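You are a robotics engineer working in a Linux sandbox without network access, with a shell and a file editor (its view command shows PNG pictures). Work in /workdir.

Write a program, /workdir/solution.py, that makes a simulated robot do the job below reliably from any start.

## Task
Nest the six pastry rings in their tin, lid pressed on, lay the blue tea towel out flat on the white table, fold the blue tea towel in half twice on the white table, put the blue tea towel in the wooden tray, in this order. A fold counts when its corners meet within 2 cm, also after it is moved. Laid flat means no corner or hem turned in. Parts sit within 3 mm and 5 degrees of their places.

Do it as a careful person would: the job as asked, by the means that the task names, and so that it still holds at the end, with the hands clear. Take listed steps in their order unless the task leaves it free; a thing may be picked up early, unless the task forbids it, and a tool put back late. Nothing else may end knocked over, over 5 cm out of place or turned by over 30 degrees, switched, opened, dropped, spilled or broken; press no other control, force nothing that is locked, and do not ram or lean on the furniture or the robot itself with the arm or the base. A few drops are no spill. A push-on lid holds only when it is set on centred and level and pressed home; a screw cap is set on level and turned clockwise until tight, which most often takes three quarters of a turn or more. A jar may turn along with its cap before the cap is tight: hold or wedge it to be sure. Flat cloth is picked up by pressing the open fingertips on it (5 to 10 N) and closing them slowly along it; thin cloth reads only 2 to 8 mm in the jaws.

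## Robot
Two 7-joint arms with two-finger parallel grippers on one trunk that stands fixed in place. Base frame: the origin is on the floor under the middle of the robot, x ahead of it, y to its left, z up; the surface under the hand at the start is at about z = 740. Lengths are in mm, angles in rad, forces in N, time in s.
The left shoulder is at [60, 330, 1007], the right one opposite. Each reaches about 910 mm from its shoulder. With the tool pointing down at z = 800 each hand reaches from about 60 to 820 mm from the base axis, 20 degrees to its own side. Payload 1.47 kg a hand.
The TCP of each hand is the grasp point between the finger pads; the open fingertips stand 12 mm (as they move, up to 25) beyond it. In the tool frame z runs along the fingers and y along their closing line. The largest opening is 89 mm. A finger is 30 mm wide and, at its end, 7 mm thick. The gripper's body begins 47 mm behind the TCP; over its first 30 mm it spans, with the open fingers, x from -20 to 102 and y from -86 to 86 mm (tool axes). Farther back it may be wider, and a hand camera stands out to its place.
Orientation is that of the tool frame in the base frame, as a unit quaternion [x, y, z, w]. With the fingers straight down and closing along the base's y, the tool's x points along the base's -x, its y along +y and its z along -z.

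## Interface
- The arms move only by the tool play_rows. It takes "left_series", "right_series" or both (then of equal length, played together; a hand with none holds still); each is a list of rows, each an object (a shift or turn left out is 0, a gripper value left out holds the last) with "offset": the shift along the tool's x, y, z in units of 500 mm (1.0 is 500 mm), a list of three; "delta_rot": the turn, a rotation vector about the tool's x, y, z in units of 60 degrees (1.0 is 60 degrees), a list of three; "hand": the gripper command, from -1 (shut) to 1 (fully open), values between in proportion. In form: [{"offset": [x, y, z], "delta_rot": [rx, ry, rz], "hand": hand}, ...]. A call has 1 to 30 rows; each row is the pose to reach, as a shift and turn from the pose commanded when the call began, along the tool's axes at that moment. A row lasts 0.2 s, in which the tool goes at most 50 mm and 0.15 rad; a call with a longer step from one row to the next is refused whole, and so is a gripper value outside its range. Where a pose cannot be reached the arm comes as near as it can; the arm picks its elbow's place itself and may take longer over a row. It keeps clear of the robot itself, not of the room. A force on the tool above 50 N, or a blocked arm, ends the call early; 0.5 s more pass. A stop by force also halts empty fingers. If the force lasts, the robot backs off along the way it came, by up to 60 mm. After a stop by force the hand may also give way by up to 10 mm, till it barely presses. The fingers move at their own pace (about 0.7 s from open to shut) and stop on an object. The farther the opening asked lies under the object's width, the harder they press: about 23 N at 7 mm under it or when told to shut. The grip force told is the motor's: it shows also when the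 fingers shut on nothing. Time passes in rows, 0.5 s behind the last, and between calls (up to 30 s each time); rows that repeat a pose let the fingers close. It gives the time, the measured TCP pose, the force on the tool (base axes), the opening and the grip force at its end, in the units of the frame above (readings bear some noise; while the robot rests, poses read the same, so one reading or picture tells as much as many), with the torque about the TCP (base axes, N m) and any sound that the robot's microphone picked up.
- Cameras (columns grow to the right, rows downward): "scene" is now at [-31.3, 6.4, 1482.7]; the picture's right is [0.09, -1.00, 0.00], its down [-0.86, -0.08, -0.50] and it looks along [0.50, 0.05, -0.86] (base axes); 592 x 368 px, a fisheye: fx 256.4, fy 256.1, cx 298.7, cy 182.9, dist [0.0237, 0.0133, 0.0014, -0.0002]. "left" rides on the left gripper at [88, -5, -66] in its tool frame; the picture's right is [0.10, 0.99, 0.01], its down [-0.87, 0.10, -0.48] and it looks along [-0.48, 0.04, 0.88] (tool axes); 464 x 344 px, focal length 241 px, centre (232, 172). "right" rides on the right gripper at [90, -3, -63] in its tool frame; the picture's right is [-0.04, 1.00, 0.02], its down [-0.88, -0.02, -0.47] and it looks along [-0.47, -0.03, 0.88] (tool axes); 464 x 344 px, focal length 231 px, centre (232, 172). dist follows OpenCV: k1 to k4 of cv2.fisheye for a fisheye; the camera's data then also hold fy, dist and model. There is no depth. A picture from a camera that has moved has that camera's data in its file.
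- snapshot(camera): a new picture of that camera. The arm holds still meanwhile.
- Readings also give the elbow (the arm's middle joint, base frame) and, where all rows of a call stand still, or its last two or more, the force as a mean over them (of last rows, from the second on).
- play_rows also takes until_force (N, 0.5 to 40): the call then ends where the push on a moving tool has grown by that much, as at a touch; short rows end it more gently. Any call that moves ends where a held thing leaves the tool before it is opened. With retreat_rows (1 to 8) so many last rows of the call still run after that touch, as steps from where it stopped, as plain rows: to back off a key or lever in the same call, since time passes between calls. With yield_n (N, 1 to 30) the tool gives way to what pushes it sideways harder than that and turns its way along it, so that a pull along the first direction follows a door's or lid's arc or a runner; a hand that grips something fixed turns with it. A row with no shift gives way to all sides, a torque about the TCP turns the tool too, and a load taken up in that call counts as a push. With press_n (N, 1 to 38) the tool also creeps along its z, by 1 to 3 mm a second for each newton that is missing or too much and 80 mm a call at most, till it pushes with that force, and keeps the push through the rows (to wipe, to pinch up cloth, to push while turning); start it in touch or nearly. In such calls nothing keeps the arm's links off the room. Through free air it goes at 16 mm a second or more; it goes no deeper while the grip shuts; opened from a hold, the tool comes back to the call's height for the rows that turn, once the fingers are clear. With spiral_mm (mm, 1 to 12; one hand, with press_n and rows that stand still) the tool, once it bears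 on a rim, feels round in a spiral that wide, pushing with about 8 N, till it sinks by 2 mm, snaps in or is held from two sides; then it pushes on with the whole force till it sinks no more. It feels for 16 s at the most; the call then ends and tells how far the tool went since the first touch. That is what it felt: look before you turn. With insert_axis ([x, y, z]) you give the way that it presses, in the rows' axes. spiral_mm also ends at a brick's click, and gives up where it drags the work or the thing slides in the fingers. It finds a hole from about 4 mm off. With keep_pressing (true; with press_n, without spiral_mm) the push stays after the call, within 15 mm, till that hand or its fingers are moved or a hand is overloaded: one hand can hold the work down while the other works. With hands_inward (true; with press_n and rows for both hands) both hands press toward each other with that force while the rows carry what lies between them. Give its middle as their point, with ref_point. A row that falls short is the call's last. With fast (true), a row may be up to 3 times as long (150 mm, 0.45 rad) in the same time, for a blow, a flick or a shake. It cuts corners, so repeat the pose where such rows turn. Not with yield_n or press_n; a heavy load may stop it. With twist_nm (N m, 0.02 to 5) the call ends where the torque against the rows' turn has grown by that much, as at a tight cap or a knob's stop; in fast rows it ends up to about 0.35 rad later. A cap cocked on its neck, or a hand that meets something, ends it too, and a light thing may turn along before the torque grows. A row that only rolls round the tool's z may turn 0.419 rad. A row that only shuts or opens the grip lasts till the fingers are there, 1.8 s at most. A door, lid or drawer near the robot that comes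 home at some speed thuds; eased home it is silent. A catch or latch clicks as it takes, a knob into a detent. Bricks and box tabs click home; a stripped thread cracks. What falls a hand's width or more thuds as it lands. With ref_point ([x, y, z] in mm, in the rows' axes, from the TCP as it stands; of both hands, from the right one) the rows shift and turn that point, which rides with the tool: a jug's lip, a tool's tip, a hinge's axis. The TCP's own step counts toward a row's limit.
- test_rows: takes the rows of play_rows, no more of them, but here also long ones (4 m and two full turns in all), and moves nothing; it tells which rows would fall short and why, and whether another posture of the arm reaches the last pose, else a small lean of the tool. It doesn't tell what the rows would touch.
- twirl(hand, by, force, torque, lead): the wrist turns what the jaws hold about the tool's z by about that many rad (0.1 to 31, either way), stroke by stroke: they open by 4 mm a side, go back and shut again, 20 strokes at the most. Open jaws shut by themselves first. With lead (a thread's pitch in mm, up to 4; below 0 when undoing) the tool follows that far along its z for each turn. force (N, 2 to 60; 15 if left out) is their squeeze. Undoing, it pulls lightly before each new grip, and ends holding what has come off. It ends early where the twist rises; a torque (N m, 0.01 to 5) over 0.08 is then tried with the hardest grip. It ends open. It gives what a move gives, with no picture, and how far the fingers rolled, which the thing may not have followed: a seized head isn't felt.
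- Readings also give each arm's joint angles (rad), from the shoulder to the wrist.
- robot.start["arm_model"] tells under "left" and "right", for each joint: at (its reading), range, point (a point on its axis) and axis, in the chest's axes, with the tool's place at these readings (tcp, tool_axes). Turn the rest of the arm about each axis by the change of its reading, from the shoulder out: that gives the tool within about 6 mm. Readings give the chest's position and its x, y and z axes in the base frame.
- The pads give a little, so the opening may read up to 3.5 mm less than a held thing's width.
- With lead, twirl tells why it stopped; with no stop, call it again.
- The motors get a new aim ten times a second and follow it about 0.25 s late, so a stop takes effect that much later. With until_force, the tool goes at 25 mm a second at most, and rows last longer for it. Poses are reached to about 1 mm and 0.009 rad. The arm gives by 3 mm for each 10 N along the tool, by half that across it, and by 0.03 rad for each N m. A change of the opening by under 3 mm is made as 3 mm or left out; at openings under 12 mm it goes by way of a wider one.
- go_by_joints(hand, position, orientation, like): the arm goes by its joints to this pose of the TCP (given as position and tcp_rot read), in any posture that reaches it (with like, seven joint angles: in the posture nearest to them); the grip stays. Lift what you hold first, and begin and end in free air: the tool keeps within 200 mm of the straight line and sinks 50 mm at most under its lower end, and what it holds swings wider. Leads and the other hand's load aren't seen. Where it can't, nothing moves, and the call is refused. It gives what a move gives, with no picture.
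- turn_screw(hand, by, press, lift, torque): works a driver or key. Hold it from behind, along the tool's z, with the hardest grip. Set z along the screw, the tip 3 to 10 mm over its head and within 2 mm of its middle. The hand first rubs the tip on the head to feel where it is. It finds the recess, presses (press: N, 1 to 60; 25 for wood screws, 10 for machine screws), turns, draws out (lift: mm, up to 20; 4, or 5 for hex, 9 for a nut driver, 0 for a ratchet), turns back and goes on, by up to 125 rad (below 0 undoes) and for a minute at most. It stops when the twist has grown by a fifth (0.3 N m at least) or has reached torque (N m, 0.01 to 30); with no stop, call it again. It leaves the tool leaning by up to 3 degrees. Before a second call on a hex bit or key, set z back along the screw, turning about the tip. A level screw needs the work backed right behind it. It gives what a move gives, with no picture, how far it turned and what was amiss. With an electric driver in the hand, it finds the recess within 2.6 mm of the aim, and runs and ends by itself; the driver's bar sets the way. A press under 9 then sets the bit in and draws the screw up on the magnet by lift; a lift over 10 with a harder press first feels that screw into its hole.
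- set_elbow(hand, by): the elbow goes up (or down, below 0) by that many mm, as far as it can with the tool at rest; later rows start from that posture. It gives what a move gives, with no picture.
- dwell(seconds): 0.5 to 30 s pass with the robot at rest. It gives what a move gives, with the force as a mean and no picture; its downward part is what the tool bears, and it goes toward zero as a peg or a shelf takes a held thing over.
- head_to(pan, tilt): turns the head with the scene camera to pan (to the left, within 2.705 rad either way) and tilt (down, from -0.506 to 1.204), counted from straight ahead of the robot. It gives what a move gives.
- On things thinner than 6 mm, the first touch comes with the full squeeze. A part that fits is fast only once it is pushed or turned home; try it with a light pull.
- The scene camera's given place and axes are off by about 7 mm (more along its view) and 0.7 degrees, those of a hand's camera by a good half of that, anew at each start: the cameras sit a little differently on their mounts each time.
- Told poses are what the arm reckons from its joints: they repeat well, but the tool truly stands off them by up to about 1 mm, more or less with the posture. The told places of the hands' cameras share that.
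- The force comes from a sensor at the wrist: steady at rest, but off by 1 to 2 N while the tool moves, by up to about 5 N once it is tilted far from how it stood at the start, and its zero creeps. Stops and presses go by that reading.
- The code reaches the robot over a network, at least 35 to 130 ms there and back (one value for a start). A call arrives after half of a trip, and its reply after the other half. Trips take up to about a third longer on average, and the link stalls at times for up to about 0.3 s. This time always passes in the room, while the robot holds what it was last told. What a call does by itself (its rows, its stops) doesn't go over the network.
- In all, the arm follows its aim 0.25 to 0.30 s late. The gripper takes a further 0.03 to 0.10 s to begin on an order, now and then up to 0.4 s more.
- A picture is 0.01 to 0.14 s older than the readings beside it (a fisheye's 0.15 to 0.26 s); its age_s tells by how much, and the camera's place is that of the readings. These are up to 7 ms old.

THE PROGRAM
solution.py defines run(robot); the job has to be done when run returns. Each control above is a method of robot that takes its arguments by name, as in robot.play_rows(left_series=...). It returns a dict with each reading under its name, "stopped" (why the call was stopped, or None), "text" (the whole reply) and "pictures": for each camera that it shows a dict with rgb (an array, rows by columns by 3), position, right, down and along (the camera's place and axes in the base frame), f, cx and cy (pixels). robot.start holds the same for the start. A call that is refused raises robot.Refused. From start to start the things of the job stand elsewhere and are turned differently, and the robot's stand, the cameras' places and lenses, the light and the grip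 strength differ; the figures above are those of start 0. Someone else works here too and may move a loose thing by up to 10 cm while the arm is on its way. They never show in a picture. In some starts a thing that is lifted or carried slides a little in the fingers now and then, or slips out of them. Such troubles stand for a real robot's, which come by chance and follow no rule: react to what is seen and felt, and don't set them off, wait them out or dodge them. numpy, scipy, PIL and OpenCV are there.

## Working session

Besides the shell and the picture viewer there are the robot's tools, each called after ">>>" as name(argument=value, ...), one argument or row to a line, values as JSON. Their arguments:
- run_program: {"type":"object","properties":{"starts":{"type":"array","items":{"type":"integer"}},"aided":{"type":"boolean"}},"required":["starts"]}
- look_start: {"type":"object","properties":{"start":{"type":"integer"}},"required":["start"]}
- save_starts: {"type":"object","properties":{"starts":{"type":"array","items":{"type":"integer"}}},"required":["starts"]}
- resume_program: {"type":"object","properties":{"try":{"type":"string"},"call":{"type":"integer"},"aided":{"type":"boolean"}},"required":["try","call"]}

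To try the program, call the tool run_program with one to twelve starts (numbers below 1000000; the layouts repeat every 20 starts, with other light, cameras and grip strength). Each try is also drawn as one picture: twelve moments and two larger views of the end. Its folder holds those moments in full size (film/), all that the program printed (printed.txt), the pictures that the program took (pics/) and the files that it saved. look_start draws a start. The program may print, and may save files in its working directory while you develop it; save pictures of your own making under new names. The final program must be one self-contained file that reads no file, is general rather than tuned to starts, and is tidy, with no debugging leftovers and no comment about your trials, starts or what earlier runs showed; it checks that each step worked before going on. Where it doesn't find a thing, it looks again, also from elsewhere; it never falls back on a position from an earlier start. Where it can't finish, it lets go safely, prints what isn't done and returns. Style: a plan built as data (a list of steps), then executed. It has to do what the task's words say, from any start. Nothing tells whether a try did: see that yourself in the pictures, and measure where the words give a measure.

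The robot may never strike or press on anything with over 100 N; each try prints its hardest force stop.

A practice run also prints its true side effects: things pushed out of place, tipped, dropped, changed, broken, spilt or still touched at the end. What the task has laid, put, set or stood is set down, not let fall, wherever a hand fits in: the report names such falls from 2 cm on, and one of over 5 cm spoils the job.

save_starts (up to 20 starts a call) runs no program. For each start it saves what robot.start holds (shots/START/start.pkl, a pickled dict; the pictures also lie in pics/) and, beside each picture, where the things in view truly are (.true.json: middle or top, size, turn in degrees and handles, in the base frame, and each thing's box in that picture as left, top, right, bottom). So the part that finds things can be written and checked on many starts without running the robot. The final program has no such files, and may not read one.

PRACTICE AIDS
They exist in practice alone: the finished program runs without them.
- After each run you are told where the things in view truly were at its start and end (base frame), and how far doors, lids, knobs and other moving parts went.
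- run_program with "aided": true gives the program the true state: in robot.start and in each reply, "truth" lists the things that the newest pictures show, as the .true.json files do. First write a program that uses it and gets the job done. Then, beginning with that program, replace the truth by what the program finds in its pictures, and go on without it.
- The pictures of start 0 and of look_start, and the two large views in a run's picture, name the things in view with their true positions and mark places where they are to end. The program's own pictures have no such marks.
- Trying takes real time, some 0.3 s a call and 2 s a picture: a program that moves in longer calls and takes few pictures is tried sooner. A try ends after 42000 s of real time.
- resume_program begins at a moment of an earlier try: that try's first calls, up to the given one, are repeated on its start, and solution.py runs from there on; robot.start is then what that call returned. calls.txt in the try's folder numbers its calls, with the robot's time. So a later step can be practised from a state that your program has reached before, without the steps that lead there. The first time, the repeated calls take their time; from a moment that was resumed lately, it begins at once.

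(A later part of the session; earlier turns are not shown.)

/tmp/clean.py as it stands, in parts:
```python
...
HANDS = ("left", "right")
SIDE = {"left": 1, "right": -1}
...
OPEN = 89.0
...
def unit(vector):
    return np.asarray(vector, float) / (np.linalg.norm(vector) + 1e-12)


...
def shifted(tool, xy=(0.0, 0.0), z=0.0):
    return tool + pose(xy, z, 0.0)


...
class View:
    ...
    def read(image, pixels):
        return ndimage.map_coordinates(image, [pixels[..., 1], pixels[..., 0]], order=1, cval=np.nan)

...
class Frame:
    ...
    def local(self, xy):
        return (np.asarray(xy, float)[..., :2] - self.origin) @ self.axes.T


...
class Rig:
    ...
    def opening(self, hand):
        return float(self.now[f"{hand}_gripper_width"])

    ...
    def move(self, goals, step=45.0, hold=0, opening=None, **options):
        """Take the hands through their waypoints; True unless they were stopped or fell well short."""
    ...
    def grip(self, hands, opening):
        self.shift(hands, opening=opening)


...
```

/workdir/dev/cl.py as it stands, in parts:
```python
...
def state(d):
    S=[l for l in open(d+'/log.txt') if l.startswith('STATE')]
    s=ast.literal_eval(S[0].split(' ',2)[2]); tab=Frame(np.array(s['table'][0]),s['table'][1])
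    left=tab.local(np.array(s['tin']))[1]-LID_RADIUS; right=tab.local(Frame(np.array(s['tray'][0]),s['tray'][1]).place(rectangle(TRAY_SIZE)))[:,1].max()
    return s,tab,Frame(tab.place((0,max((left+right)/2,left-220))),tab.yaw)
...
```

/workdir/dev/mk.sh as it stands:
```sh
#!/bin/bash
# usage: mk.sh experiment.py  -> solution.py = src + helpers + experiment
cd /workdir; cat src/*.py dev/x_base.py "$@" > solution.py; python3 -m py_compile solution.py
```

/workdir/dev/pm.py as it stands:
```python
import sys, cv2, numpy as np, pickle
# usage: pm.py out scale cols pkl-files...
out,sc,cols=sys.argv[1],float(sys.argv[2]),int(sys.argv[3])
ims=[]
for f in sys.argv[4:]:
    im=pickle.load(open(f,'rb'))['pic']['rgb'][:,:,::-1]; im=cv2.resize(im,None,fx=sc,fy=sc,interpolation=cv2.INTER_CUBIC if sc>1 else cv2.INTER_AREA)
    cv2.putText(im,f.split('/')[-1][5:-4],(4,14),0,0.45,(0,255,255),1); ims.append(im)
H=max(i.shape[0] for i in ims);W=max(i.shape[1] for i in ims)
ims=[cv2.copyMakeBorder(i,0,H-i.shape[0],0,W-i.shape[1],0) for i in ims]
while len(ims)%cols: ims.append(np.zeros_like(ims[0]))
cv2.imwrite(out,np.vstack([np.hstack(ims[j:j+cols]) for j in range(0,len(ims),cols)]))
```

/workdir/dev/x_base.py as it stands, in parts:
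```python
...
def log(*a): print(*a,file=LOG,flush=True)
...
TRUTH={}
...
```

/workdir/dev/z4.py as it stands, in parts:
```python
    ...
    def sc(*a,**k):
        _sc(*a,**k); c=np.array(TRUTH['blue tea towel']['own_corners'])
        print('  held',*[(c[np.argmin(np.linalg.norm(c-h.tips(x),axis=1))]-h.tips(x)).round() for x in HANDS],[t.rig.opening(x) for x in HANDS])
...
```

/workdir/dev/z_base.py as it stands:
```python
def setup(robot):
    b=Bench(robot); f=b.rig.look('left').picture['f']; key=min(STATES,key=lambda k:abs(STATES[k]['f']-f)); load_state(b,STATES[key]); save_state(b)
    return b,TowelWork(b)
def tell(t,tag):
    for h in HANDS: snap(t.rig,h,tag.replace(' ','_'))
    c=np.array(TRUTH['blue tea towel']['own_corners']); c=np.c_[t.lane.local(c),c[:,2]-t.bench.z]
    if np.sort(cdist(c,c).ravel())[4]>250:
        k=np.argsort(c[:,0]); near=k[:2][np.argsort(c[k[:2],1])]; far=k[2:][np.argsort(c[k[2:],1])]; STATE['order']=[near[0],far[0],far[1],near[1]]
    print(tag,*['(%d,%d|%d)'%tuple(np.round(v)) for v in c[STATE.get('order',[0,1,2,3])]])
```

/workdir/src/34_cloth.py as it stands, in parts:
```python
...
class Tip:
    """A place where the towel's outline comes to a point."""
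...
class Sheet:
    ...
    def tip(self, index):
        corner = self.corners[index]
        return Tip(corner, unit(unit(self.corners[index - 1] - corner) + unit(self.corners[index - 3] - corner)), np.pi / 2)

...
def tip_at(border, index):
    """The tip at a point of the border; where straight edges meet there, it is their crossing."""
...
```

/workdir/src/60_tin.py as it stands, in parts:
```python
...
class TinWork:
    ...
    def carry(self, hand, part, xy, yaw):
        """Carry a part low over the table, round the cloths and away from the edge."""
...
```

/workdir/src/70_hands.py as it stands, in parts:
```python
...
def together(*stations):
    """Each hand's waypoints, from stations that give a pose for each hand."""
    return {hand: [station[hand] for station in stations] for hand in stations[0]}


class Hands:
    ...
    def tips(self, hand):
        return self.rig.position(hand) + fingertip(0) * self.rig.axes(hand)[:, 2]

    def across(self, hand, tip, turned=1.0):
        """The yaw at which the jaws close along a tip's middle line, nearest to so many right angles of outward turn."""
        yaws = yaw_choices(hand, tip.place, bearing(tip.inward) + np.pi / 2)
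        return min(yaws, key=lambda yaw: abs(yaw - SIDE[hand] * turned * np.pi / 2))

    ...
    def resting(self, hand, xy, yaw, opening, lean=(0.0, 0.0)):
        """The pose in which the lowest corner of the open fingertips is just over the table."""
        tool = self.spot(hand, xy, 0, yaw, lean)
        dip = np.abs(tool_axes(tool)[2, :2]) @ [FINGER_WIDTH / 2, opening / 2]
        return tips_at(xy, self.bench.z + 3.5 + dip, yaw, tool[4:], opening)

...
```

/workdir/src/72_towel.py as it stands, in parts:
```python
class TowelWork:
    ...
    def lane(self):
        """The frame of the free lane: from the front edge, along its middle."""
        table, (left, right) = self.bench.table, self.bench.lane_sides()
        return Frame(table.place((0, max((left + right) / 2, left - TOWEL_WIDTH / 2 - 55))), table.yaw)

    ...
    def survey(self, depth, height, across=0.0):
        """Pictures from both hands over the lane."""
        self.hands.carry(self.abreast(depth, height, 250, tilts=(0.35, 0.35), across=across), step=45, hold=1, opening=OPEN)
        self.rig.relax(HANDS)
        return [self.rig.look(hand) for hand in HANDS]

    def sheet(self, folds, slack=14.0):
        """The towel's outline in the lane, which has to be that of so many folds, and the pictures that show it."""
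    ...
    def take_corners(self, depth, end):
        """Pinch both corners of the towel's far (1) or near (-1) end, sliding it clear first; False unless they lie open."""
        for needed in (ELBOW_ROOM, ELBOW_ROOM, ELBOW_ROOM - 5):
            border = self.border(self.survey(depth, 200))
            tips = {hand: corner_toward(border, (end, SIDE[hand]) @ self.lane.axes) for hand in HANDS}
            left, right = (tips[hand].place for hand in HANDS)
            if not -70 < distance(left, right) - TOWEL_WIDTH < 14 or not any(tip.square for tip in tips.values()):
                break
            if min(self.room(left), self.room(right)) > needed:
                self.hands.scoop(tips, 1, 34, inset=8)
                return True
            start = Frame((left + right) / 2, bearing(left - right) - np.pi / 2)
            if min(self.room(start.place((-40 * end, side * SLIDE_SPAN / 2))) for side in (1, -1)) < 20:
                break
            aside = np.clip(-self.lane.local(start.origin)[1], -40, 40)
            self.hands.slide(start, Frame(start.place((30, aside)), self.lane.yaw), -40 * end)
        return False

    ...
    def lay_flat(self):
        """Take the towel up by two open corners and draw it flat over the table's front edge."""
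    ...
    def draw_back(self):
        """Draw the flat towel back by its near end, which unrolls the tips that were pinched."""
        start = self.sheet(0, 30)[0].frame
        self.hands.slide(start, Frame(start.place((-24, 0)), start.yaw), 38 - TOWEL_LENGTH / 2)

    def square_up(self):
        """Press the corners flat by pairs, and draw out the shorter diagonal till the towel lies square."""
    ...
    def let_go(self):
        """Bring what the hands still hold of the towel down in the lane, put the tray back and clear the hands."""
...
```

```bash
cd /workdir && grep -v "^right_\|^left hand\|^right hand\|^chest" runs/121_start203/log.txt | grep "scoop\|stretch\|play\|sheet" | sed -n 4,90p | cut -c1-230 | grep -v "88.8) ('r'.*88.8)" | head -60; ls runs/121_start203/*.pkl | tr '\n' ' '
```

```text
  #15 play 13  t=783 real 3.0    ('l', [334.6, 33.3, 771.5], [-0.1, 0.8, 0.6], 34.0) ('r', [364.3, -249.0, 772.7], [-0.6, -0.6, -0.7], 34.0)
  #16 play 12 {'press_n': 7} t=786 real 9.4    ('l', [347.7, 22.0, 771.0], [-1.3, 2.6, 7.0], 2.1) ('r', [377.3, -237.4, 770.3], [-0.3, -0.7, 3.2], 2.3)
  #17 play 1  t=787 real 3.8    ('l', [346.4, 22.7, 790.5], [-0.5, 0.4, 0.5], 1.3) ('r', [376.3, -236.6, 789.3], [-0.1, -0.4, -0.7], 2.3)
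< scoop (., {left:Tip([314.5, 49.3] to-40 a1.51), right:Tip([346.6, -266.4] to43 a1.53)}, 1, 34) -> None (1.30, 2.30)
  #18 play 16  t=791 real 14.8    ('l', [472.2, 30.3, 1253.5], [0.2, 0.3, 0.3], 0.8) ('r', [497.6, -223.8, 1252.6], [-0.4, -0.2, -1.2], 2.3)
  #19 play 8 {'until_force': 1.3} t=792 real 4.7 stopped in row 3 (right hand): the force on the tool changed by as much as was asked; the commanded pose    ('l', [471.5, 32.6, 1253.3], [0.6, 0.0, 0.3], 0.8) ('r', [497.6, -226.1, 
  #20 play 7 {'until_force': 1.3} t=793 real 4.5 stopped in row 3 (left hand): the force on the tool changed by as much as was asked; the commanded pose n   ('l', [471.5, 34.5, 1253.4], [0.4, -0.2, 0.4], 0.8) ('r', [497.8, -228.4,
  #21 play 7 {'until_force': 1.3} t=794 real 4.3 stopped in row 3 (left hand): the force on the tool changed by as much as was asked; the commanded pose n   ('l', [471.4, 36.0, 1253.7], [0.3, -0.9, 0.2], 0.8) ('r', [497.8, -229.7,
  #22 play 1  t=795 real 3.7    ('l', [471.5, 32.7, 1253.4], [0.1, 0.0, 0.2], 0.8) ('r', [497.7, -226.1, 1252.4], [-0.7, -0.2, -1.0], 2.3)
< stretch (., 300) -> 258.51 (0.80, 2.30)
  #23 play 30  t=802 real 27.3    ('l', [661.4, 50.7, 850.4], [-0.3, 0.1, 0.1], 0.4) ('r', [680.6, -207.4, 849.6], [-0.6, 0.0, -1.1], 2.3)
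  #24 play 7  t=804 real 9.3 stopped in row 7 (left hand): the held thing left the tool; the commanded pose is now the measured one   ('l', [763.8, 58.8, 783.9], [0.7, 1.3, 0.7], 0.0) ('r', [781.5, -198.3, 781.8], [-0.1, -0.9, -0.
  #25 play 1  t=806 real 3.4    ('l', [763.9, 59.0, 783.4], [1.0, 1.2, 0.1], 49.6) ('r', [781.6, -198.6, 782.1], [-0.6, -0.3, -0.8], 49.6)
  #30 play 12  t=816 real 2.4    ('l', [409.3, 31.3, 965.7], [0.4, -0.3, -0.1], 88.4) ('r', [435.4, -233.2, 966.3], [-0.6, -0.5, -0.7], 88.8)
  #34 play 14  t=821 real 3.7    ('l', [334.2, -16.1, 772.3], [0.3, 0.5, -0.2], 33.6) ('r', [392.2, -304.9, 771.7], [-0.4, -0.4, -0.7], 34.0)
  #35 play 12 {'press_n': 7} t=824 real 10.6    ('l', [347.9, -26.8, 771.0], [-1.6, 1.8, 8.1], 2.3) ('r', [405.0, -291.8, 770.1], [-1.3, -2.2, 6.4], 2.1)
  #36 play 1  t=825 real 3.6    ('l', [348.2, -25.3, 789.4], [0.4, 0.2, 0.7], 2.3) ('r', [403.1, -290.8, 788.8], [-0.2, -0.3, -0.9], 2.1)
< scoop (., {left:Tip([315.1, -3.1] to-34 a1.53), right:Tip([380.9, -326.9] to57 a1.58)}, 1, 34) -> None (2.30, 2.10)
  #37 play 17  t=829 real 15.9    ('l', [474.3, 34.2, 1252.7], [0.4, -0.2, -0.1], 2.3) ('r', [499.5, -228.9, 1252.7], [-0.5, -0.4, -0.9], 1.7)
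  #38 play 7 {'until_force': 1.3} t=831 real 5.7 stopped in row 5 (left hand): the force on the tool changed by as much as was asked; the commanded pose n   ('l', [473.8, 42.2, 1253.2], [-0.2, -0.4, 0.1], 2.3) ('r', [500.4, -237.4
  #39 play 4 {'until_force': 1.3} t=832 real 3.7 stopped in row 3 (left hand): the force on the tool changed by as much as was asked; the commanded pose n   ('l', [474.0, 43.3, 1253.0], [0.1, -1.3, -0.1], 2.3) ('r', [500.3, -238.4
  #40 play 1  t=833 real 3.1    ('l', [474.0, 39.9, 1252.8], [0.0, 0.5, 0.2], 2.3) ('r', [500.5, -234.9, 1253.2], [-0.5, -0.3, -1.0], 1.7)
< stretch (., 300) -> 274.64 (2.30, 1.70)
  #41 play 30  t=840 real 24.5    ('l', [658.5, 56.0, 849.6], [-0.2, 0.1, 0.4], 2.3) ('r', [679.6, -214.4, 850.1], [-0.7, -0.1, -0.9], 1.7)
  #42 play 7  t=842 real 8.4    ('l', [760.9, 63.7, 781.2], [0.7, 0.3, 0.1], 2.3) ('r', [785.2, -207.6, 781.8], [-0.8, 0.2, -0.6], 1.7)
  #43 play 1  t=844 real 3.6    ('l', [760.5, 63.6, 781.3], [0.8, 1.3, 0.2], 30.4) ('r', [785.4, -207.9, 781.9], [-0.3, -0.5, -0.3], 29.6)
  #44 play 1  t=845 real 2.9    ('l', [760.0, 63.9, 814.8], [0.8, 0.9, 0.4], 60.5) ('r', [784.6, -208.0, 815.5], [-0.3, -0.4, -0.5], 59.6)
< fit_sheet (array(795, 2), 0.08) -> Sheet([[373, -283], [833, -222], [795, 97], [325, 37]] blunt[11, 6, 26, 3] sides[464, 322, 473, 325] flaw26.2) TOWEL [[327, 39, 750], [377, -281, 757], [827, -226, 761], [777, 71, 763]] open 0.
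< sheet (., 0, 30) -> (Sheet([[373, -283], [833, -222], [795, 97], [325, 37]] blunt[11, 6, 26, 3] sides[464, 322, 473, 325] flaw26.2), (., .)) TOWEL [[327, 39, 750], [377, -281, 757], [827, -226, 761], [777, 71, 763]] open 0.99
  #53 play 12  t=854 real 2.7    ('l', [368.3, 19.5, 776.6], [0.2, 0.1, 0.1], 40.3) ('r', [403.9, -252.5, 778.1], [-0.6, -0.3, -0.8], 39.7)
  #54 play 10 {'press_n': 4.5} t=856 real 9.1    ('l', [347.1, 12.4, 770.6], [1.5, 1.0, 4.0], 40.3) ('r', [382.8, -255.5, 769.6], [1.1, -0.8, 4.6], 39.7)
  #55 play 2  t=858 real 2.8    ('l', [345.4, 13.4, 827.8], [0.3, 0.4, 0.1], 40.3) ('r', [380.6, -255.3, 827.6], [-0.1, -0.5, -1.2], 39.7)
  #56 play 8  t=860 real 1.6    ('l', [564.8, 42.0, 1026.5], [0.2, -0.4, -0.1], 88.4) ('r', [586.5, -221.9, 1025.1], [-0.6, -0.5, -1.0], 88.8)
< fit_sheet (array(799, 2), 0.08) -> Sheet([[358, -284], [816, -224], [773, 98], [302, 33]] blunt[5, 6, 26, 3] sides[461, 326, 474, 323] flaw25.9) TOWEL [[304, 35, 749], [356, -285, 757], [813, -227, 760], [754, 72, 763]] open 1.0
  #59 play 15  t=864 real 2.5    ('l', [253.6, 482.6, 1082.5], [0.5, 0.9, 0.3], 88.4) ('r', [251.7, -482.5, 1079.1], [0.0, -0.6, -1.0], 88.8)
  #62 play 12  t=868 real 2.5    ('l', [409.0, 30.6, 964.7], [-0.1, -0.2, 0.2], 88.4) ('r', [434.6, -231.3, 966.7], [-0.6, -0.3, -0.7], 88.8)
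  #67 play 7  t=873 real 2.1    ('l', [345.8, 20.0, 776.3], [0.3, 0.5, 0.2], 39.9) ('r', [383.8, -244.4, 776.7], [-0.2, -0.3, -0.7], 39.7)
  #68 play 11 {'press_n': 4.5} t=876 real 8.5    ('l', [382.5, 32.1, 770.6], [-0.9, 0.1, 4.8], 39.9) ('r', [406.2, -235.8, 769.6], [-1.5, -1.3, 4.0], 39.9)
  #69 play 2  t=877 real 2.5    ('l', [382.7, 34.3, 829.1], [0.2, 1.1, 0.4], 39.9) ('r', [405.5, -236.3, 827.8], [-0.2, -0.2, -0.5], 39.7)
  #70 play 5  t=879 real 1.2    ('l', [414.7, 31.8, 966.8], [-0.1, -0.3, 0.4], 88.8) ('r', [436.7, -234.1, 965.3], [-0.3, -0.5, -0.5], 88.4)
  #73 play 13  t=883 real 3.6    ('l', [362.8, 31.5, 772.2], [0.2, 0.8, 0.1], 34.4) ('r', [383.6, -257.0, 770.4], [-0.1, -0.4, -0.3], 33.6)
  #74 play 12 {'press_n': 7} t=886 real 9.6    ('l', [376.3, 19.3, 770.9], [-1.4, 1.5, 6.1], 0.0) ('r', [394.3, -244.3, 769.9], [-2.2, -1.7, 7.3], 2.3)
  #75 play 1  t=887 real 3.5    ('l', [375.9, 20.1, 789.5], [0.0, 0.1, 0.9], 0.0) ('r', [393.2, -243.2, 789.0], [-0.4, -0.3, -0.7], 2.3)
  #76 play 1  t=888 real 2.4    ('l', [375.9, 19.6, 789.7], [-0.3, 0.5, 0.5], 50.0) ('r', [393.4, -243.2, 789.0], [-0.2, -0.4, -0.8], 50.0)
runs/121_start203/snap_001_left_.pkl runs/121_start203/snap_002_left_sheet.pkl runs/121_start203/snap_003_right_sheet.pkl runs/121_start203/snap_004_left_start.pkl runs/121_start203/snap_005_right_start.pkl runs/121_start203/snap_006_scene_lay_flat.pkl runs/121_start203/snap_007_left_take_corners.pkl runs/121_start203/snap_008_right_take_corners.pkl runs/121_start203/snap_009_scene_lay_flat.pkl runs/121_start203/snap_010_left_take_corners.pkl runs/121_start203/snap_011_right_take_corners.pkl runs/121_start203/snap_012_left_.pkl runs/121_start203/snap_013_right_.pkl runs/121_start203/snap_014_left_laid.pkl runs/121_start203/snap_015_right_laid.pkl runs/121_start203/snap_016_left_sheet.pkl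 runs/121_start203/snap_017_right_sheet.pkl runs/121_start203/snap_018_left_sheet.pkl runs/121_start203/snap_019_right_sheet.pkl runs/121_start203/snap_020_scene_lay_flat.pkl runs/121_start203/snap_021_left_take_corners.pkl runs/121_start203/snap_022_right_take_corners.pkl runs/121_start203/snap_023_left_take_corners.pkl runs/121_start203/snap_024_right_take_corners.pkl 
```

```bash
cd /workdir && cp src_bak114/70_hands.py src/70_hands.py && sed -i 's/self.hands.scoop(tips, 1, 34, inset=8)/self.hands.scoop(tips, 1, 44)/' src/72_towel.py && cat runs/119_start203/printed.txt runs/117_start203/printed.txt runs/118_start203/printed.txt | cut -c1-150; python dev/pm.py view/a.png 1.0 3 runs/121_start203/snap_0{14,15,18}*.pkl runs/119_start203/snap_0{04,08,10}*.pkl
```

```text
start (35,-169|13) (498,-166|1) (491,166|13) (22,159|4)
[[  34. -168.]
 [ 496. -161.]
 [ 498.  166.]
 [  23.  153.]]
  closed (41,-164|9) (493,-164|1) (494,163|1) (29,155|4)
arch 7 32 14 (37,-168|11) (494,-164|1) (495,166|6) (29,155|4)
pressed (37,-169|11) (494,-164|1) (498,167|7) (29,155|4)
  closed (42,-167|1) (493,-162|1) (492,157|1) (33,152|4)
arch 7 32 0 (35,-174|9) (492,-162|1) (490,162|1) (32,151|4)
pressed (44,-174|9) (495,-157|1) (502,171|5) (32,151|4)
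start (35,-169|13) (498,-166|1) (491,166|13) (22,159|4)
iron 12 6 60 (35,-169|11) (498,-166|1) (491,167|12) (22,159|4)
iron 12 25 15 (37,-167|11) (501,-166|1) (493,166|13) (27,161|4)
iron 22 25 15 (37,-166|11) (501,-167|1) (494,166|13) (28,162|4)
iron 4 25 15 (33,-171|9) (501,-167|1) (497,165|11) (30,163|4)
start (35,-169|13) (498,-166|1) (491,166|13) (22,159|4)
call 29 [266.67069122007786, 40.64132440333663] [np.int64(1), np.int64(2), np.int64(3), np.int64(0)]
tilt 0.75 slack 163
  before (-7,154|-21) (-25,156|-12) d20
  (-15, -53) (-7,154|-21) (-25,156|-12) d20 STOP [-1.  -0.7  0.5]
tilt 0.75 slack 157
  before (-7,154|-21) (-25,156|-12) d20
  (18, -35) (-6,147|-19) (-26,154|-12) d21 
  (24, -12) (-4,140|3) (-30,150|19) d32 
  (29, -2) (-3,136|13) (-25,143|35) d32 
  (36, 6) (-2,127|20) (-18,132|48) d33 
  (45, 8) (-1,119|22) (-16,123|53) d34 
  (25, 8) (-3,133|16) (-19,141|42) d31 
  (36, 6) (-4,125|17) (-16,134|46) d32 
tilt 0.75 slack 157
  before (-3,144|-11) (-30,152|-4) d28
  (18, -45) (-3,144|-11) (-30,152|-4) d28 
  (18, -25, 12) (-3,144|-11) (-30,152|-4) d28 
  (24, -12, 6) (-3,145|-7) (-30,149|12) d33 
  (29, -2) (3,140|5) (-25,145|32) d39 
  (36, 6) (4,133|12) (-18,133|47) d41 
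tilt 0.95 slack 112
  before (-3,139|-1) (-29,152|-5) d29
  (-15, -45) (-3,139|-1) (-29,152|-5) d29 STOP [-0.7 -0.5  0.2]
tilt 0.75 slack 151
  before (-3,139|-1) (-29,152|-5) d29
  (25, -45) (-3,139|-1) (-29,152|-6) d29 
  (10, -15) (-3,139|-1) (-30,152|-2) d30 
  (10, 0) (-1,143|3) (-30,151|11) d30 
  (22, 4) (-1,132|8) (-28,142|27) d34 
  (36, 6) (1,122|15) (-16,125|49) d38 
```

View /workdir/view/a.png

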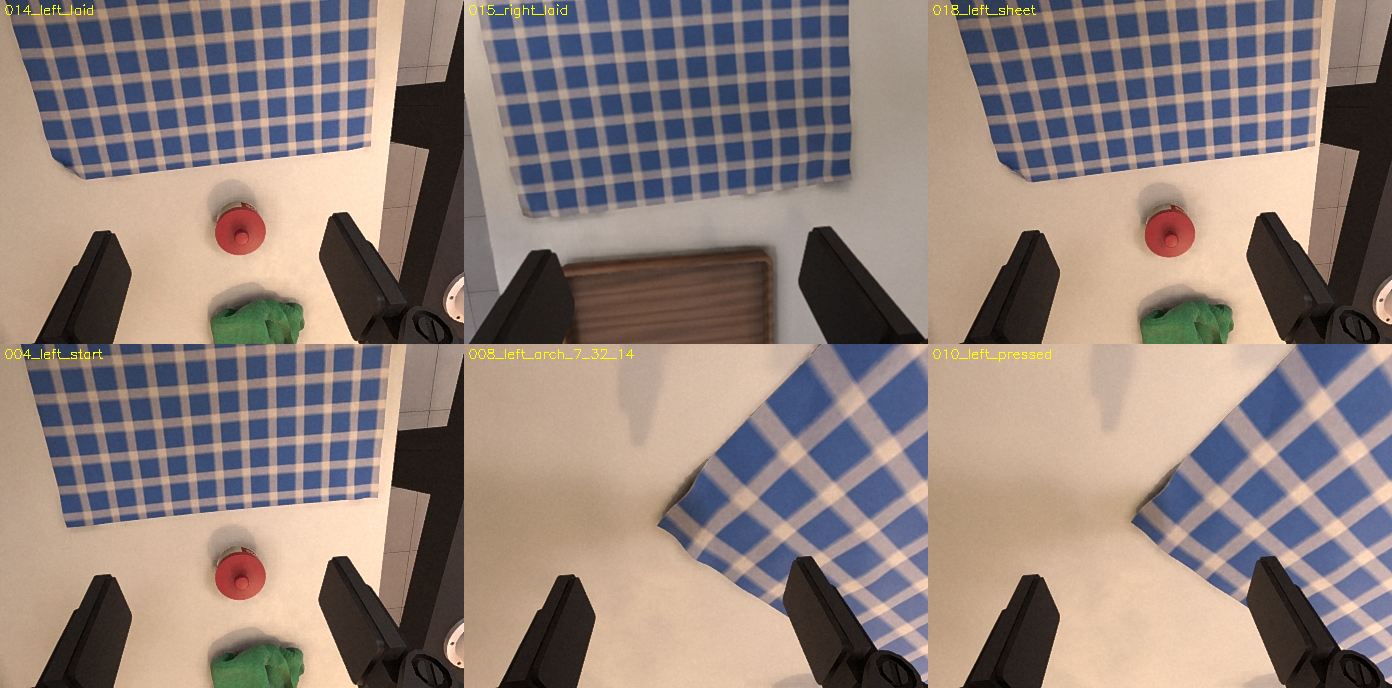

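```bash
cd /workdir && cat > dev/t81.py <<'EOF'
import glob,sys
exec(open('/workdir/dev/cl.py').read())
for d in sorted(glob.glob('runs/*_start*')):
    if int(d[5:8])<int(sys.argv[1]) or not os.path.exists(d+'/corners.txt'): continue
    try: s,tab,lane=state(d)
    except Exception as e: continue
    R=[]
    for l in open(d+'/corners.txt'):
        n,tag,c,top,h=ast.literal_eval(l); c=np.array(c); h=np.array(h); R.append((n,tag,np.c_[lane.local(c),c[:,2]-s['z']],np.c_[lane.local(h),h[:,2]-s['z']-24.3,h[:,3]]))
    fl=[i for i,r in enumerate(R) if r[1]=='gather' and R[i-1][1]=='sheet']
    if not fl: continue
    i=fl[0]-1; sc=[j for j in range(i) if R[j][1]=='scoop' and R[j+1][1]!='scoop']; tc=[j for j in range(i) if R[j][1]=='take_corners']
    if not sc or not tc: continue
    j=sc[-1]; k=tc[-1]; txt=open(d+'/log.txt').read().split('#%d '%R[j][0])[0]; kp=re.findall(r'< untwist \(\., (\w+)\)',txt)
    o='%-8s keeper %-5s %s'%(d[5:8]+'_'+d[14:],kp[-1] if kp else '-','far ' if R[k][3][0,0]>170 else 'NEAR')
    for hi,nm in enumerate(('FL','FR')):
        ci=np.argmin(np.linalg.norm(R[j][2]-R[j][3][hi,:3],axis=1))
        pin=sum(1 for q in sc[:-1] for hh in (0,1) if R[q][3][hh,3]<9 and R[q][3][hh,2]<50 and np.linalg.norm(R[q][2][ci]-R[q][3][hh,:3])<45)
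        o+=' | %s pinched %d before z%2d flat z%2d'%(nm,pin,R[k][2][ci,2],R[i][2][ci,2])
    print(o)
EOF
python dev/t81.py 100 | sort -k4,4 -k3,3
```

```text
108_130  keeper left  NEAR | FL pinched 2 before z 0 flat z15 | FR pinched 3 before z 5 flat z 0
102_118  keeper left  far  | FL pinched 1 before z 0 flat z 0 | FR pinched 2 before z 0 flat z 0
102_119  keeper left  far  | FL pinched 0 before z 0 flat z 0 | FR pinched 1 before z 0 flat z 0
102_120  keeper left  far  | FL pinched 0 before z 0 flat z 0 | FR pinched 2 before z 5 flat z 4
102_122  keeper left  far  | FL pinched 0 before z 0 flat z 0 | FR pinched 1 before z 0 flat z 3
102_123  keeper left  far  | FL pinched 0 before z 0 flat z 0 | FR pinched 1 before z 0 flat z 0
102_124  keeper left  far  | FL pinched 0 before z 0 flat z 0 | FR pinched 1 before z 0 flat z 0
102_125  keeper left  far  | FL pinched 0 before z 1 flat z 1 | FR pinched 1 before z 1 flat z 1
102_126  keeper left  far  | FL pinched 4 before z 8 flat z10 | FR pinched 5 before z 1 flat z 1
102_127  keeper left  far  | FL pinched 0 before z 2 flat z 8 | FR pinched 1 before z 0 flat z 2
102_128  keeper left  far  | FL pinched 1 before z 1 flat z 1 | FR pinched 1 before z 6 flat z 9
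108_133  keeper left  far  | FL pinched 1 before z 9 flat z11 | FR pinched 1 before z 3 flat z 0
108_135  keeper left  far  | FL pinched 1 before z22 flat z15 | FR pinched 2 before z 0 flat z 7
108_136  keeper left  far  | FL pinched 1 before z 0 flat z 0 | FR pinched 2 before z 2 flat z 0
108_137  keeper left  far  | FL pinched 0 before z 1 flat z 1 | FR pinched 1 before z 1 flat z 5
108_138  keeper left  far  | FL pinched 0 before z 0 flat z 0 | FR pinched 1 before z 0 flat z 0
108_140  keeper left  far  | FL pinched 1 before z10 flat z 9 | FR pinched 1 before z 0 flat z 0
108_148  keeper left  far  | FL pinched 0 before z 1 flat z 1 | FR pinched 0 before z 1 flat z 1
110_139  keeper left  far  | FL pinched 0 before z 0 flat z 0 | FR pinched 1 before z 0 flat z 0
110_143  keeper left  far  | FL pinched 0 before z 1 flat z 1 | FR pinched 1 before z 1 flat z 1
110_145  keeper left  far  | FL pinched 0 before z 0 flat z 0 | FR pinched 1 before z 0 flat z 0
110_147  keeper left  far  | FL pinched 1 before z 1 flat z 1 | FR pinched 2 before z15 flat z18
110_149  keeper left  far  | FL pinched 0 before z 0 flat z 0 | FR pinched 2 before z 0 flat z 1
110_151  keeper left  far  | FL pinched 0 before z 0 flat z 4 | FR pinched 0 before z 0 flat z 0
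110_155  keeper left  far  | FL pinched 0 before z 1 flat z 1 | FR pinched 1 before z 1 flat z 1
110_161  keeper left  far  | FL pinched 1 before z 0 flat z 0 | FR pinched 1 before z 1 flat z 5
111_153  keeper left  far  | FL pinched 0 before z 0 flat z 0 | FR pinched 1 before z 0 flat z 1
111_158  keeper left  far  | FL pinched 0 before z 0 flat z 0 | FR pinched 1 before z 0 flat z 0
111_159  keeper left  far  | FL pinched 0 before z 0 flat z 0 | FR pinched 1 before z 0 flat z 0
111_160  keeper left  far  | FL pinched 0 before z 0 flat z 0 | FR pinched 1 before z 0 flat z 0
111_171  keeper left  far  | FL pinched 1 before z 0 flat z 0 | FR pinched 0 before z 0 flat z 0
102_121  keeper right NEAR | FL pinched 2 before z11 flat z 1 | FR pinched 1 before z 7 flat z 1
102_129  keeper right NEAR | FL pinched 4 before z 1 flat z21 | FR pinched 4 before z 1 flat z13
108_132  keeper right far  | FL pinched 2 before z 3 flat z 2 | FR pinched 1 before z 0 flat z 0
108_141  keeper right far  | FL pinched 0 before z 0 flat z 0 | FR pinched 1 before z 3 flat z 7
110_142  keeper right far  | FL pinched 4 before z 8 flat z 3 | FR pinched 1 before z 7 flat z 5
110_144  keeper right far  | FL pinched 1 before z 0 flat z 0 | FR pinched 0 before z 0 flat z 0
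110_146  keeper right far  | FL pinched 2 before z 6 flat z 2 | FR pinched 1 before z 6 flat z11
110_154  keeper right far  | FL pinched 1 before z 5 flat z 0 | FR pinched 1 before z 0 flat z 0
111_150  keeper right far  | FL pinched 2 before z10 flat z10 | FR pinched 1 before z 0 flat z 0
111_164  keeper right far  | FL pinched 1 before z 1 flat z 1 | FR pinched 2 before z 4 flat z10
111_167  keeper right far  | FL pinched 1 before z 0 flat z 0 | FR pinched 1 before z 0 flat z 0
111_169  keeper right far  | FL pinched 0 before z 0 flat z 0 | FR pinched 0 before z 0 flat z 0
111_175  keeper right far  | FL pinched 1 before z 0 flat z 0 | FR pinched 2 before z 0 flat z 0
111_181  keeper right far  | FL pinched 1 before z 0 flat z 0 | FR pinched 1 before z 0 flat z 1
```

```bash
cd /workdir && cat > dev/z5.py <<'EOF'
def arch(self,tips,inset,opening,shut):
    rig=self.rig
    def pads(height=0.0,back=0.0):
        return {hand: shifted(self.resting(hand, tip.place + (inset+opening/2+back) * tip.inward, self.across(hand, tip, 1), opening), z=height) for hand, tip in tips.items()}
    self.carry(together(pads(55,30), pads(8,30), pads(5),pads()), step=20, opening=opening)
    openings=np.r_[[opening]*4,np.linspace(opening,shut,5)[1:],shut,shut]
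    rig.move(together(*[pads() for w in openings]),opening=openings,press_n=7)
    print('    jaws',[rig.opening(h) for h in tips])
    rig.grip(tips,opening)
    self.carry(pads(45)); self.carry(pads(45),opening=OPEN,hold=3)
def run(robot):
    b,t=setup(robot); h=t.hands
    for k,v in enumerate(VARIANTS):
        try:
            if k: t.lay_flat()
            sh,_=t.sheet(0,30); tell(t,'laid'); print('    est',t.lane.local(sh.corners)[1:3].round().tolist(),sh.blunt.round())
            arch(h,{'left':sh.tip(2),'right':sh.tip(1)},*v); tell(t,'  arch %d %d %d'%v)
            if k: t.draw_back()
            t.square_up(); tell(t,'  flat')
        except Stuck as e: print(e); tell(t,'  stuck'); t.let_go()
VARIANTS=[(4,22,0),(4,22,0),(4,26,0),(4,20,0)]
EOF
bash dev/mk.sh dev/y_base.py dev/states114.py dev/z_base.py dev/z5.py
```

```text
(no output)
```

>>> resume_program(
  try="114_start203",
  call=423,
  aided=true,
)

```text
start 203: the program ran to its end; ended at 1049 s after 156 calls; force stops 0; side effects: none; picture: runs/122_start203/film.png
truly, at the start (base frame, mm): smallest pastry ring middle [644.0, 36.0, 759.0], turned -161.0 degrees; very small pastry ring middle [348.0, 234.0, 759.0], turned -179.0 degrees; small pastry ring middle [403.0, 197.0, 759.0], turned -147.0 degrees; medium pastry ring middle [417.0, -45.0, 759.0], turned 40.0 degrees; large pastry ring middle [375.0, -262.0, 759.0], turned 9.0 degrees; largest pastry ring middle [452.0, -274.0, 759.0], turned -81.0 degrees; tin lid middle [428.0, 104.0, 758.0], turned -98.0 degrees; blue tea towel middle [574.0, -76.0, 767.0], its own corners [[654.0, 28.0, 745.0], [672.0, -65.0, 757.0], [457.0, -170.0, 745.0], [617.0, -34.0, 790.0]], 20% lying open; white table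 top [621.0, 264.0, 744.0], turned -85.0 degrees; linen tray top [575.0, -458.0, 750.0], turned -86.0 degrees; ring tin middle [527.0, 166.0, 763.0], turned -84.0 degrees; green t-shirt middle [497.0, 435.0, 772.0], its own corners (two of the hem, then the upper outer ends) [[553.0, 381.0, 746.0], [462.0, 411.0, 745.0], [555.0, 499.0, 745.0], [542.0, 455.0, 781.0]], the middle of its top edge [531.0, 463.0, 773.0], 22% lying open; wooden tray middle [575.0, -458.0, 759.0], turned -86.0 degrees
truly, at the end (base frame, mm): tin lid middle [529.0, 166.0, 788.0], turned -99.0 degrees; blue tea towel middle [587.0, -88.0, 746.0], its own corners [[751.0, 75.0, 771.0], [777.0, -219.0, 760.0], [363.0, -262.0, 748.0], [351.0, 70.0, 745.0]], 91% lying open; white table top [621.0, 264.0, 744.0], turned -85.0 degrees; linen tray top [575.0, -458.0, 750.0], turned -86.0 degrees; green t-shirt middle [497.0, 435.0, 772.0], its own corners (two of the hem, then the upper outer ends) [[553.0, 381.0, 746.0], [462.0, 411.0, 745.0], [555.0, 499.0, 745.0], [542.0, 455.0, 781.0]], the middle of its top edge [531.0, 463.0, 773.0], 22% lying open
laid (35,-169|13) (498,-166|1) (491,166|13) (22,159|4)
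    est [[496.0, -161.0], [498.0, 166.0]] [5. 4. 1. 1.]
    jaws [0.0, 0.0]
  arch 4 22 0 (45,-168|13) (505,-164|1) (500,165|14) (33,159|5)
  flat (45,-169|13) (506,-164|1) (502,164|13) (33,159|5)
laid (44,-175|7) (489,-151|19) (516,151|1) (45,157|1)
    est [[502.0, -173.0], [519.0, 151.0]] [ 6. 29. 10.  3.]
    jaws [0.0, 2.1]
  arch 4 22 0 (53,-173|7) (499,-157|20) (525,150|1) (55,157|1)
the towel does not lie flat
  stuck (30,-174|7) (478,-157|20) (505,151|1) (32,157|1)
laid (39,-140|10) (497,-161|6) (491,143|22) (43,182|7)
    est [[493.0, -160.0], [518.0, 163.0]] [ 9.  3. 14.  3.]
    jaws [0.0, 0.0]
  arch 4 26 0 (50,-143|10) (509,-166|1) (510,150|14) (56,177|7)
  flat (29,-143|10) (489,-167|1) (500,156|14) (35,179|7)
the towel does not lie flat
  stuck (45,-156|4) (461,-147|16) (460,148|27) (61,176|1)
```

```bash
cd /workdir && cat > dev/z6.py <<'EOF'
def wide_tip(border,direction):
    index=int(np.argmax(border@direction)); tip=tip_at(border,index)
    sides=[border[(index+way*np.arange(22,50))%len(border)] for way in (1,-1)]
    middles=[s.mean(axis=0) for s in sides]; ways=[unit(np.linspace(-1,1,len(s))@s) for s in sides]
    runs=np.linalg.lstsq(np.transpose([ways[0],-ways[1]]),middles[1]-middles[0],rcond=None)[0]
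    return Tip(middles[0]+runs[0]*ways[0],unit(ways[0]+ways[1]),1.57)
def run(robot):
    b,t=setup(robot); h=t.hands; _tc=t.take_corners; _sc=h.scoop
    def sc(*a,**k):
        _sc(*a,**k); c=np.array(TRUTH['blue tea towel']['own_corners'])
        print('    held',*[(c[np.argmin(np.linalg.norm(c-h.tips(x),axis=1))]-h.tips(x)).round() for x in HANDS],[t.rig.opening(x) for x in HANDS])
    h.scoop=sc
    for k,v in enumerate(VARIANTS):
        try:
            if k: t.take_corners=_tc; t.lay_flat()
            border=t.border(t.survey(400,200)); tell(t,'laid')
            tips={x:wide_tip(border,(1,SIDE[x])@t.lane.axes) for x in HANDS}; print('    est',[t.lane.local(tips[x].place).round().tolist() for x in HANDS[::-1]])
            arch(h,tips,*v); tell(t,'  arch %d %d %d'%v)
            t.take_corners=lambda *a:_tc(400,1); t.lay_flat(); t.survey(270,260); tell(t,'  relaid')
            t.draw_back(); t.square_up(); tell(t,'  flat')
        except Stuck as e: print(e); tell(t,'  stuck'); t.let_go()
VARIANTS=[(7,32,0),(7,32,0),(7,40,0)]
EOF
sed '/^def run/,$d' dev/z5.py > dev/z_arch.py; bash dev/mk.sh dev/y_base.py dev/states114.py dev/z_base.py dev/z_arch.py dev/z6.py
```

```text
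(no output)
```

>>> resume_program(
  try="114_start203",
  call=423,
  aided=true,
)

```text
start 203: the program ran to its end; ended at 980 s after 118 calls; force stops 0; side effects: none; picture: runs/123_start203/film.png
truly, at the start (base frame, mm): smallest pastry ring middle [644.0, 36.0, 759.0], turned -161.0 degrees; very small pastry ring middle [348.0, 234.0, 759.0], turned -179.0 degrees; small pastry ring middle [403.0, 197.0, 759.0], turned -147.0 degrees; medium pastry ring middle [417.0, -45.0, 759.0], turned 40.0 degrees; large pastry ring middle [375.0, -262.0, 759.0], turned 9.0 degrees; largest pastry ring middle [452.0, -274.0, 759.0], turned -81.0 degrees; tin lid middle [428.0, 104.0, 758.0], turned -98.0 degrees; blue tea towel middle [574.0, -76.0, 767.0], its own corners [[654.0, 28.0, 745.0], [672.0, -65.0, 757.0], [457.0, -170.0, 745.0], [617.0, -34.0, 790.0]], 20% lying open; white table top [621.0, 264.0, 744.0], turned -85.0 degrees; linen tray top [575.0, -458.0, 750.0], turned -86.0 degrees; ring tin middle [527.0, 166.0, 763.0], turned -84.0 degrees; green t-shirt middle [497.0, 435.0, 772.0], its own corners (two of the hem, then the upper outer ends) [[553.0, 381.0, 746.0], [462.0, 411.0, 745.0], [555.0, 499.0, 745.0], [542.0, 455.0, 781.0]], the middle of its top edge [531.0, 463.0, 773.0], 22% lying open; wooden tray middle [575.0, -458.0, 759.0], turned -86.0 degrees
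truly, at the end (base frame, mm): tin lid middle [529.0, 166.0, 788.0], turned -99.0 degrees; blue tea towel middle [588.0, -76.0, 746.0], its own corners [[352.0, 80.0, 754.0], [365.0, -246.0, 755.0], [821.0, -230.0, 754.0], [800.0, 81.0, 754.0]], 98% lying open; white table top [621.0, 264.0, 744.0], turned -85.0 degrees; linen tray top [575.0, -458.0, 750.0], turned -86.0 degrees; green t-shirt middle [497.0, 435.0, 772.0], its own corners (two of the hem, then the upper outer ends) [[553.0, 381.0, 746.0], [462.0, 411.0, 745.0], [555.0, 499.0, 745.0], [542.0, 455.0, 781.0]], the middle of its top edge [531.0, 463.0, 773.0], 22% lying open
laid (35,-169|13) (498,-166|1) (491,166|13) (22,159|4)
    est [[495.0, -165.0], [497.0, 168.0]]
    jaws [2.3, 0.0]
  arch 7 32 0 (48,-168|13) (507,-161|1) (496,162|1) (35,159|4)
the towel is not in the grip
  stuck (51,-169|13) (509,-163|1) (480,141|9) (36,158|4)
    held [ 5.  7. 12.] [  8. -10.   9.] [2.1, 2.7]
laid (43,-192|6) (484,-148|18) (503,148|10) (44,134|14)
    est [[514.0, -176.0], [509.0, 153.0]]
    jaws [2.1, 2.3]
  arch 7 32 0 (58,-195|6) (488,-151|22) (508,153|1) (54,130|14)
the towel is not in the grip
  stuck (62,-197|6) (468,-122|35) (507,151|4) (58,128|15)
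    held [ 3.  4. 20.] [-1.  1. 15.] [2.3, 1.7]
laid (31,-143|11) (496,-160|4) (507,158|12) (45,184|11)
    est [[494.0, -163.0], [515.0, 167.0]]
    jaws [2.3, 0.0]
  arch 7 40 0 (47,-140|11) (495,-162|1) (509,152|12) (63,185|11)
the towel is not in the grip
  stuck (48,-140|11) (504,-162|10) (482,124|25) (62,186|10)
```

```bash
cd /workdir && grep -v "^right_\|^left hand\|^right hand\|^chest" runs/123_start203/log.txt | sed -n 20,48p | cut -c1-260; python dev/cl.py 123_203:0:34; grep -n "#[67] \|#8 " runs/123_start203/log.txt | cut -c1-250
```

```text
  #18 play 15  t=799 real 2.6    ('l', [691.6, 54.3, 964.5], [-0.3, -0.2, -0.1], 88.8) ('r', [715.3, -210.6, 965.9], [-0.5, -0.4, -1.2], 88.4)
  #19 go_b 0 {'hand': 'left', 'position': [691.6, 54.3, 964.5]} t=800 real 0.9    ('l', [692.1, 54.4, 964.8], [-0.1, -0.2, 0.0], 88.8)
  #20 snap 9 left
  #21 snap 10 right
  #22 play 11  t=804 real 2.9    ('l', [776.1, 80.5, 774.3], [0.5, 0.6, 0.1], 43.7) ('r', [805.0, -214.1, 776.3], [-0.6, -0.6, -0.7], 44.1)
  #23 play 14 {'press_n': 7} t=807 real 10.9    ('l', [766.0, 63.3, 773.0], [0.0, 1.4, 7.1], 2.1) ('r', [794.2, -200.5, 770.2], [1.3, -1.7, 7.1], 0.0)
  #24 play 1  t=808 real 3.6    ('l', [763.5, 63.3, 787.2], [0.6, 0.4, 0.0], 2.1) ('r', [786.4, -199.1, 787.3], [-1.0, -0.7, 0.2], 0.0)
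  #25 snap 11 left
  #26 snap 12 right
  #27 play 1  t=810 real 2.9    ('l', [764.2, 62.4, 787.6], [0.4, 0.4, 0.2], 50.0) ('r', [785.9, -199.1, 787.8], [-0.4, -0.5, -0.8], 50.4)
  #28 play 19  t=814 real 3.2    ('l', [252.4, 478.4, 1085.4], [-0.2, 0.5, 0.1], 88.8) ('r', [251.4, -480.7, 1081.1], [-0.2, -0.3, -0.9], 88.8)
  #29 go_b 0 {'hand': 'left', 'position': [252.4, 478.4, 1085.4]} t=816 real 1.3    ('l', [253.1, 478.2, 1085.3], [0.3, 0.7, 0.2], 88.8)
  #30 set_ 0 {'hand': 'right', 'by': 200} t=817 real 0.9  REACH ow: [-100.9, -261.0, 1247.1]
head pan, tilt: [0.002, 0.901]  ('r', [251.2, -481.1, 1081.4], [-0.5, -0.2, -1.0], 88.8)
  #31 snap 13 scene
  #32 play 12  t=821 real 2.3    ('l', [410.8, 32.5, 962.9], [0.3, -0.3, 0.2], 88.8) ('r', [436.8, -234.5, 968.0], [-0.4, -0.4, -0.9], 88.8)
  #33 set_ 0 {'hand': 'left', 'by': 200} t=822 real 0.7  REACH _elbow: [37.1, 285.0, 1299.9]
  #34 go_b 0 {'hand': 'left', 'position': [410.9, 32.7, 963.2]} t=823 real 1.0    ('l', [410.9, 32.4, 963.2], [0.2, -0.3, 0.2], 88.8)
  #35 snap 14 left
  #36 snap 15 right
  #37 play 10  t=826 real 2.7    ('l', [338.9, 40.4, 771.7], [-0.3, 0.7, 0.3], 44.3) ('r', [373.3, -254.6, 772.4], [-0.6, -0.5, -0.8], 43.7)
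  #38 play 14 {'press_n': 7} t=830 real 11.9    ('l', [359.0, 24.5, 771.3], [-1.2, 1.7, 6.7], 2.1) ('r', [391.1, -239.5, 769.8], [-2.8, -1.4, 9.0], 2.7)
  #39 play 1  t=831 real 3.6    ('l', [358.5, 25.1, 789.7], [0.1, 0.3, 0.2], 2.1) ('r', [390.0, -238.6, 788.3], [-0.3, -0.6, -0.6], 2.7)
< scoop (., {left:Tip([328.5, 48.7] to-39 a1.50), right:Tip([362.3, -265.4] to44 a1.55)}, 1, 44) -> None (2.10, 2.70)
< take_corners (., 120, -1) -> True TOWEL [[363, 32, 777], [398, -248, 773], [826, -231, 745], [787, 86, 745]] open 0.96
  ! clearance 11 slack 3
  #40 play 16  t=835 real 19.8    ('l', [475.6, 29.9, 1251.6], [-0.3, 0.3, 0.0], 1.7) ('r', [496.9, -226.3, 1252.8], [-0.5, -0.2, -1.0], 2.7)
  ! clearance 14 slack 2
  #41 play 8 {'until_force': 1.3} t=837 real 8.9 stopped in row 6 (left hand): the force on the tool changed by as much as was asked; the commanded pose n   ('l', [475.5, 40.7, 1252.5], [0.3, -0.6, 0.3], 1.7) ('r', [498.1, -237.7, 1251.8], [-0.4, 0.5, -1.1], 2
123_203
2  (35,-169|13) (498,-166|1) (491,166|13) (22,159|4) 
7  (35,-169|13) (498,-165|1) (496,168|6) (22,159|4) 
8  (48,-168|13) (507,-163|1) (491,156|1) (35,159|5) 
9  (48,-168|13) (497,-161|1) (491,159|1) (35,159|4) 
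10  (48,-168|13) (507,-161|1) (496,162|1) (35,159|4) 
23 scoop (51,-169|13) (497,-153|1) (484,144|1) (36,158|4) 
24 scoop (51,-169|13) (509,-163|1) (480,142|8) (36,158|4) 
27  (51,-169|13) (509,-163|1) (496,156|1) (36,158|4) 
7:  #6 snap 5 right
8:  #7 play 14  t=774 real 4.8    ('l', [769.4, 81.8, 775.7], [0.5, 0.3, 0.2], 31.9) ('r', [791.7, -217.5, 773.2], [-0.6, -0.5, -0.7], 31.9)
9:  #8 play 10 {'press_n': 7} t=782 real 30.6    ('l', [771.4, 77.0, 773.0], [-0.6, -2.2, 7.8], 2.3) ('r', [793.0, -213.7, 770.4], [-2.3, 2.0, 6.2], 0.0)
```

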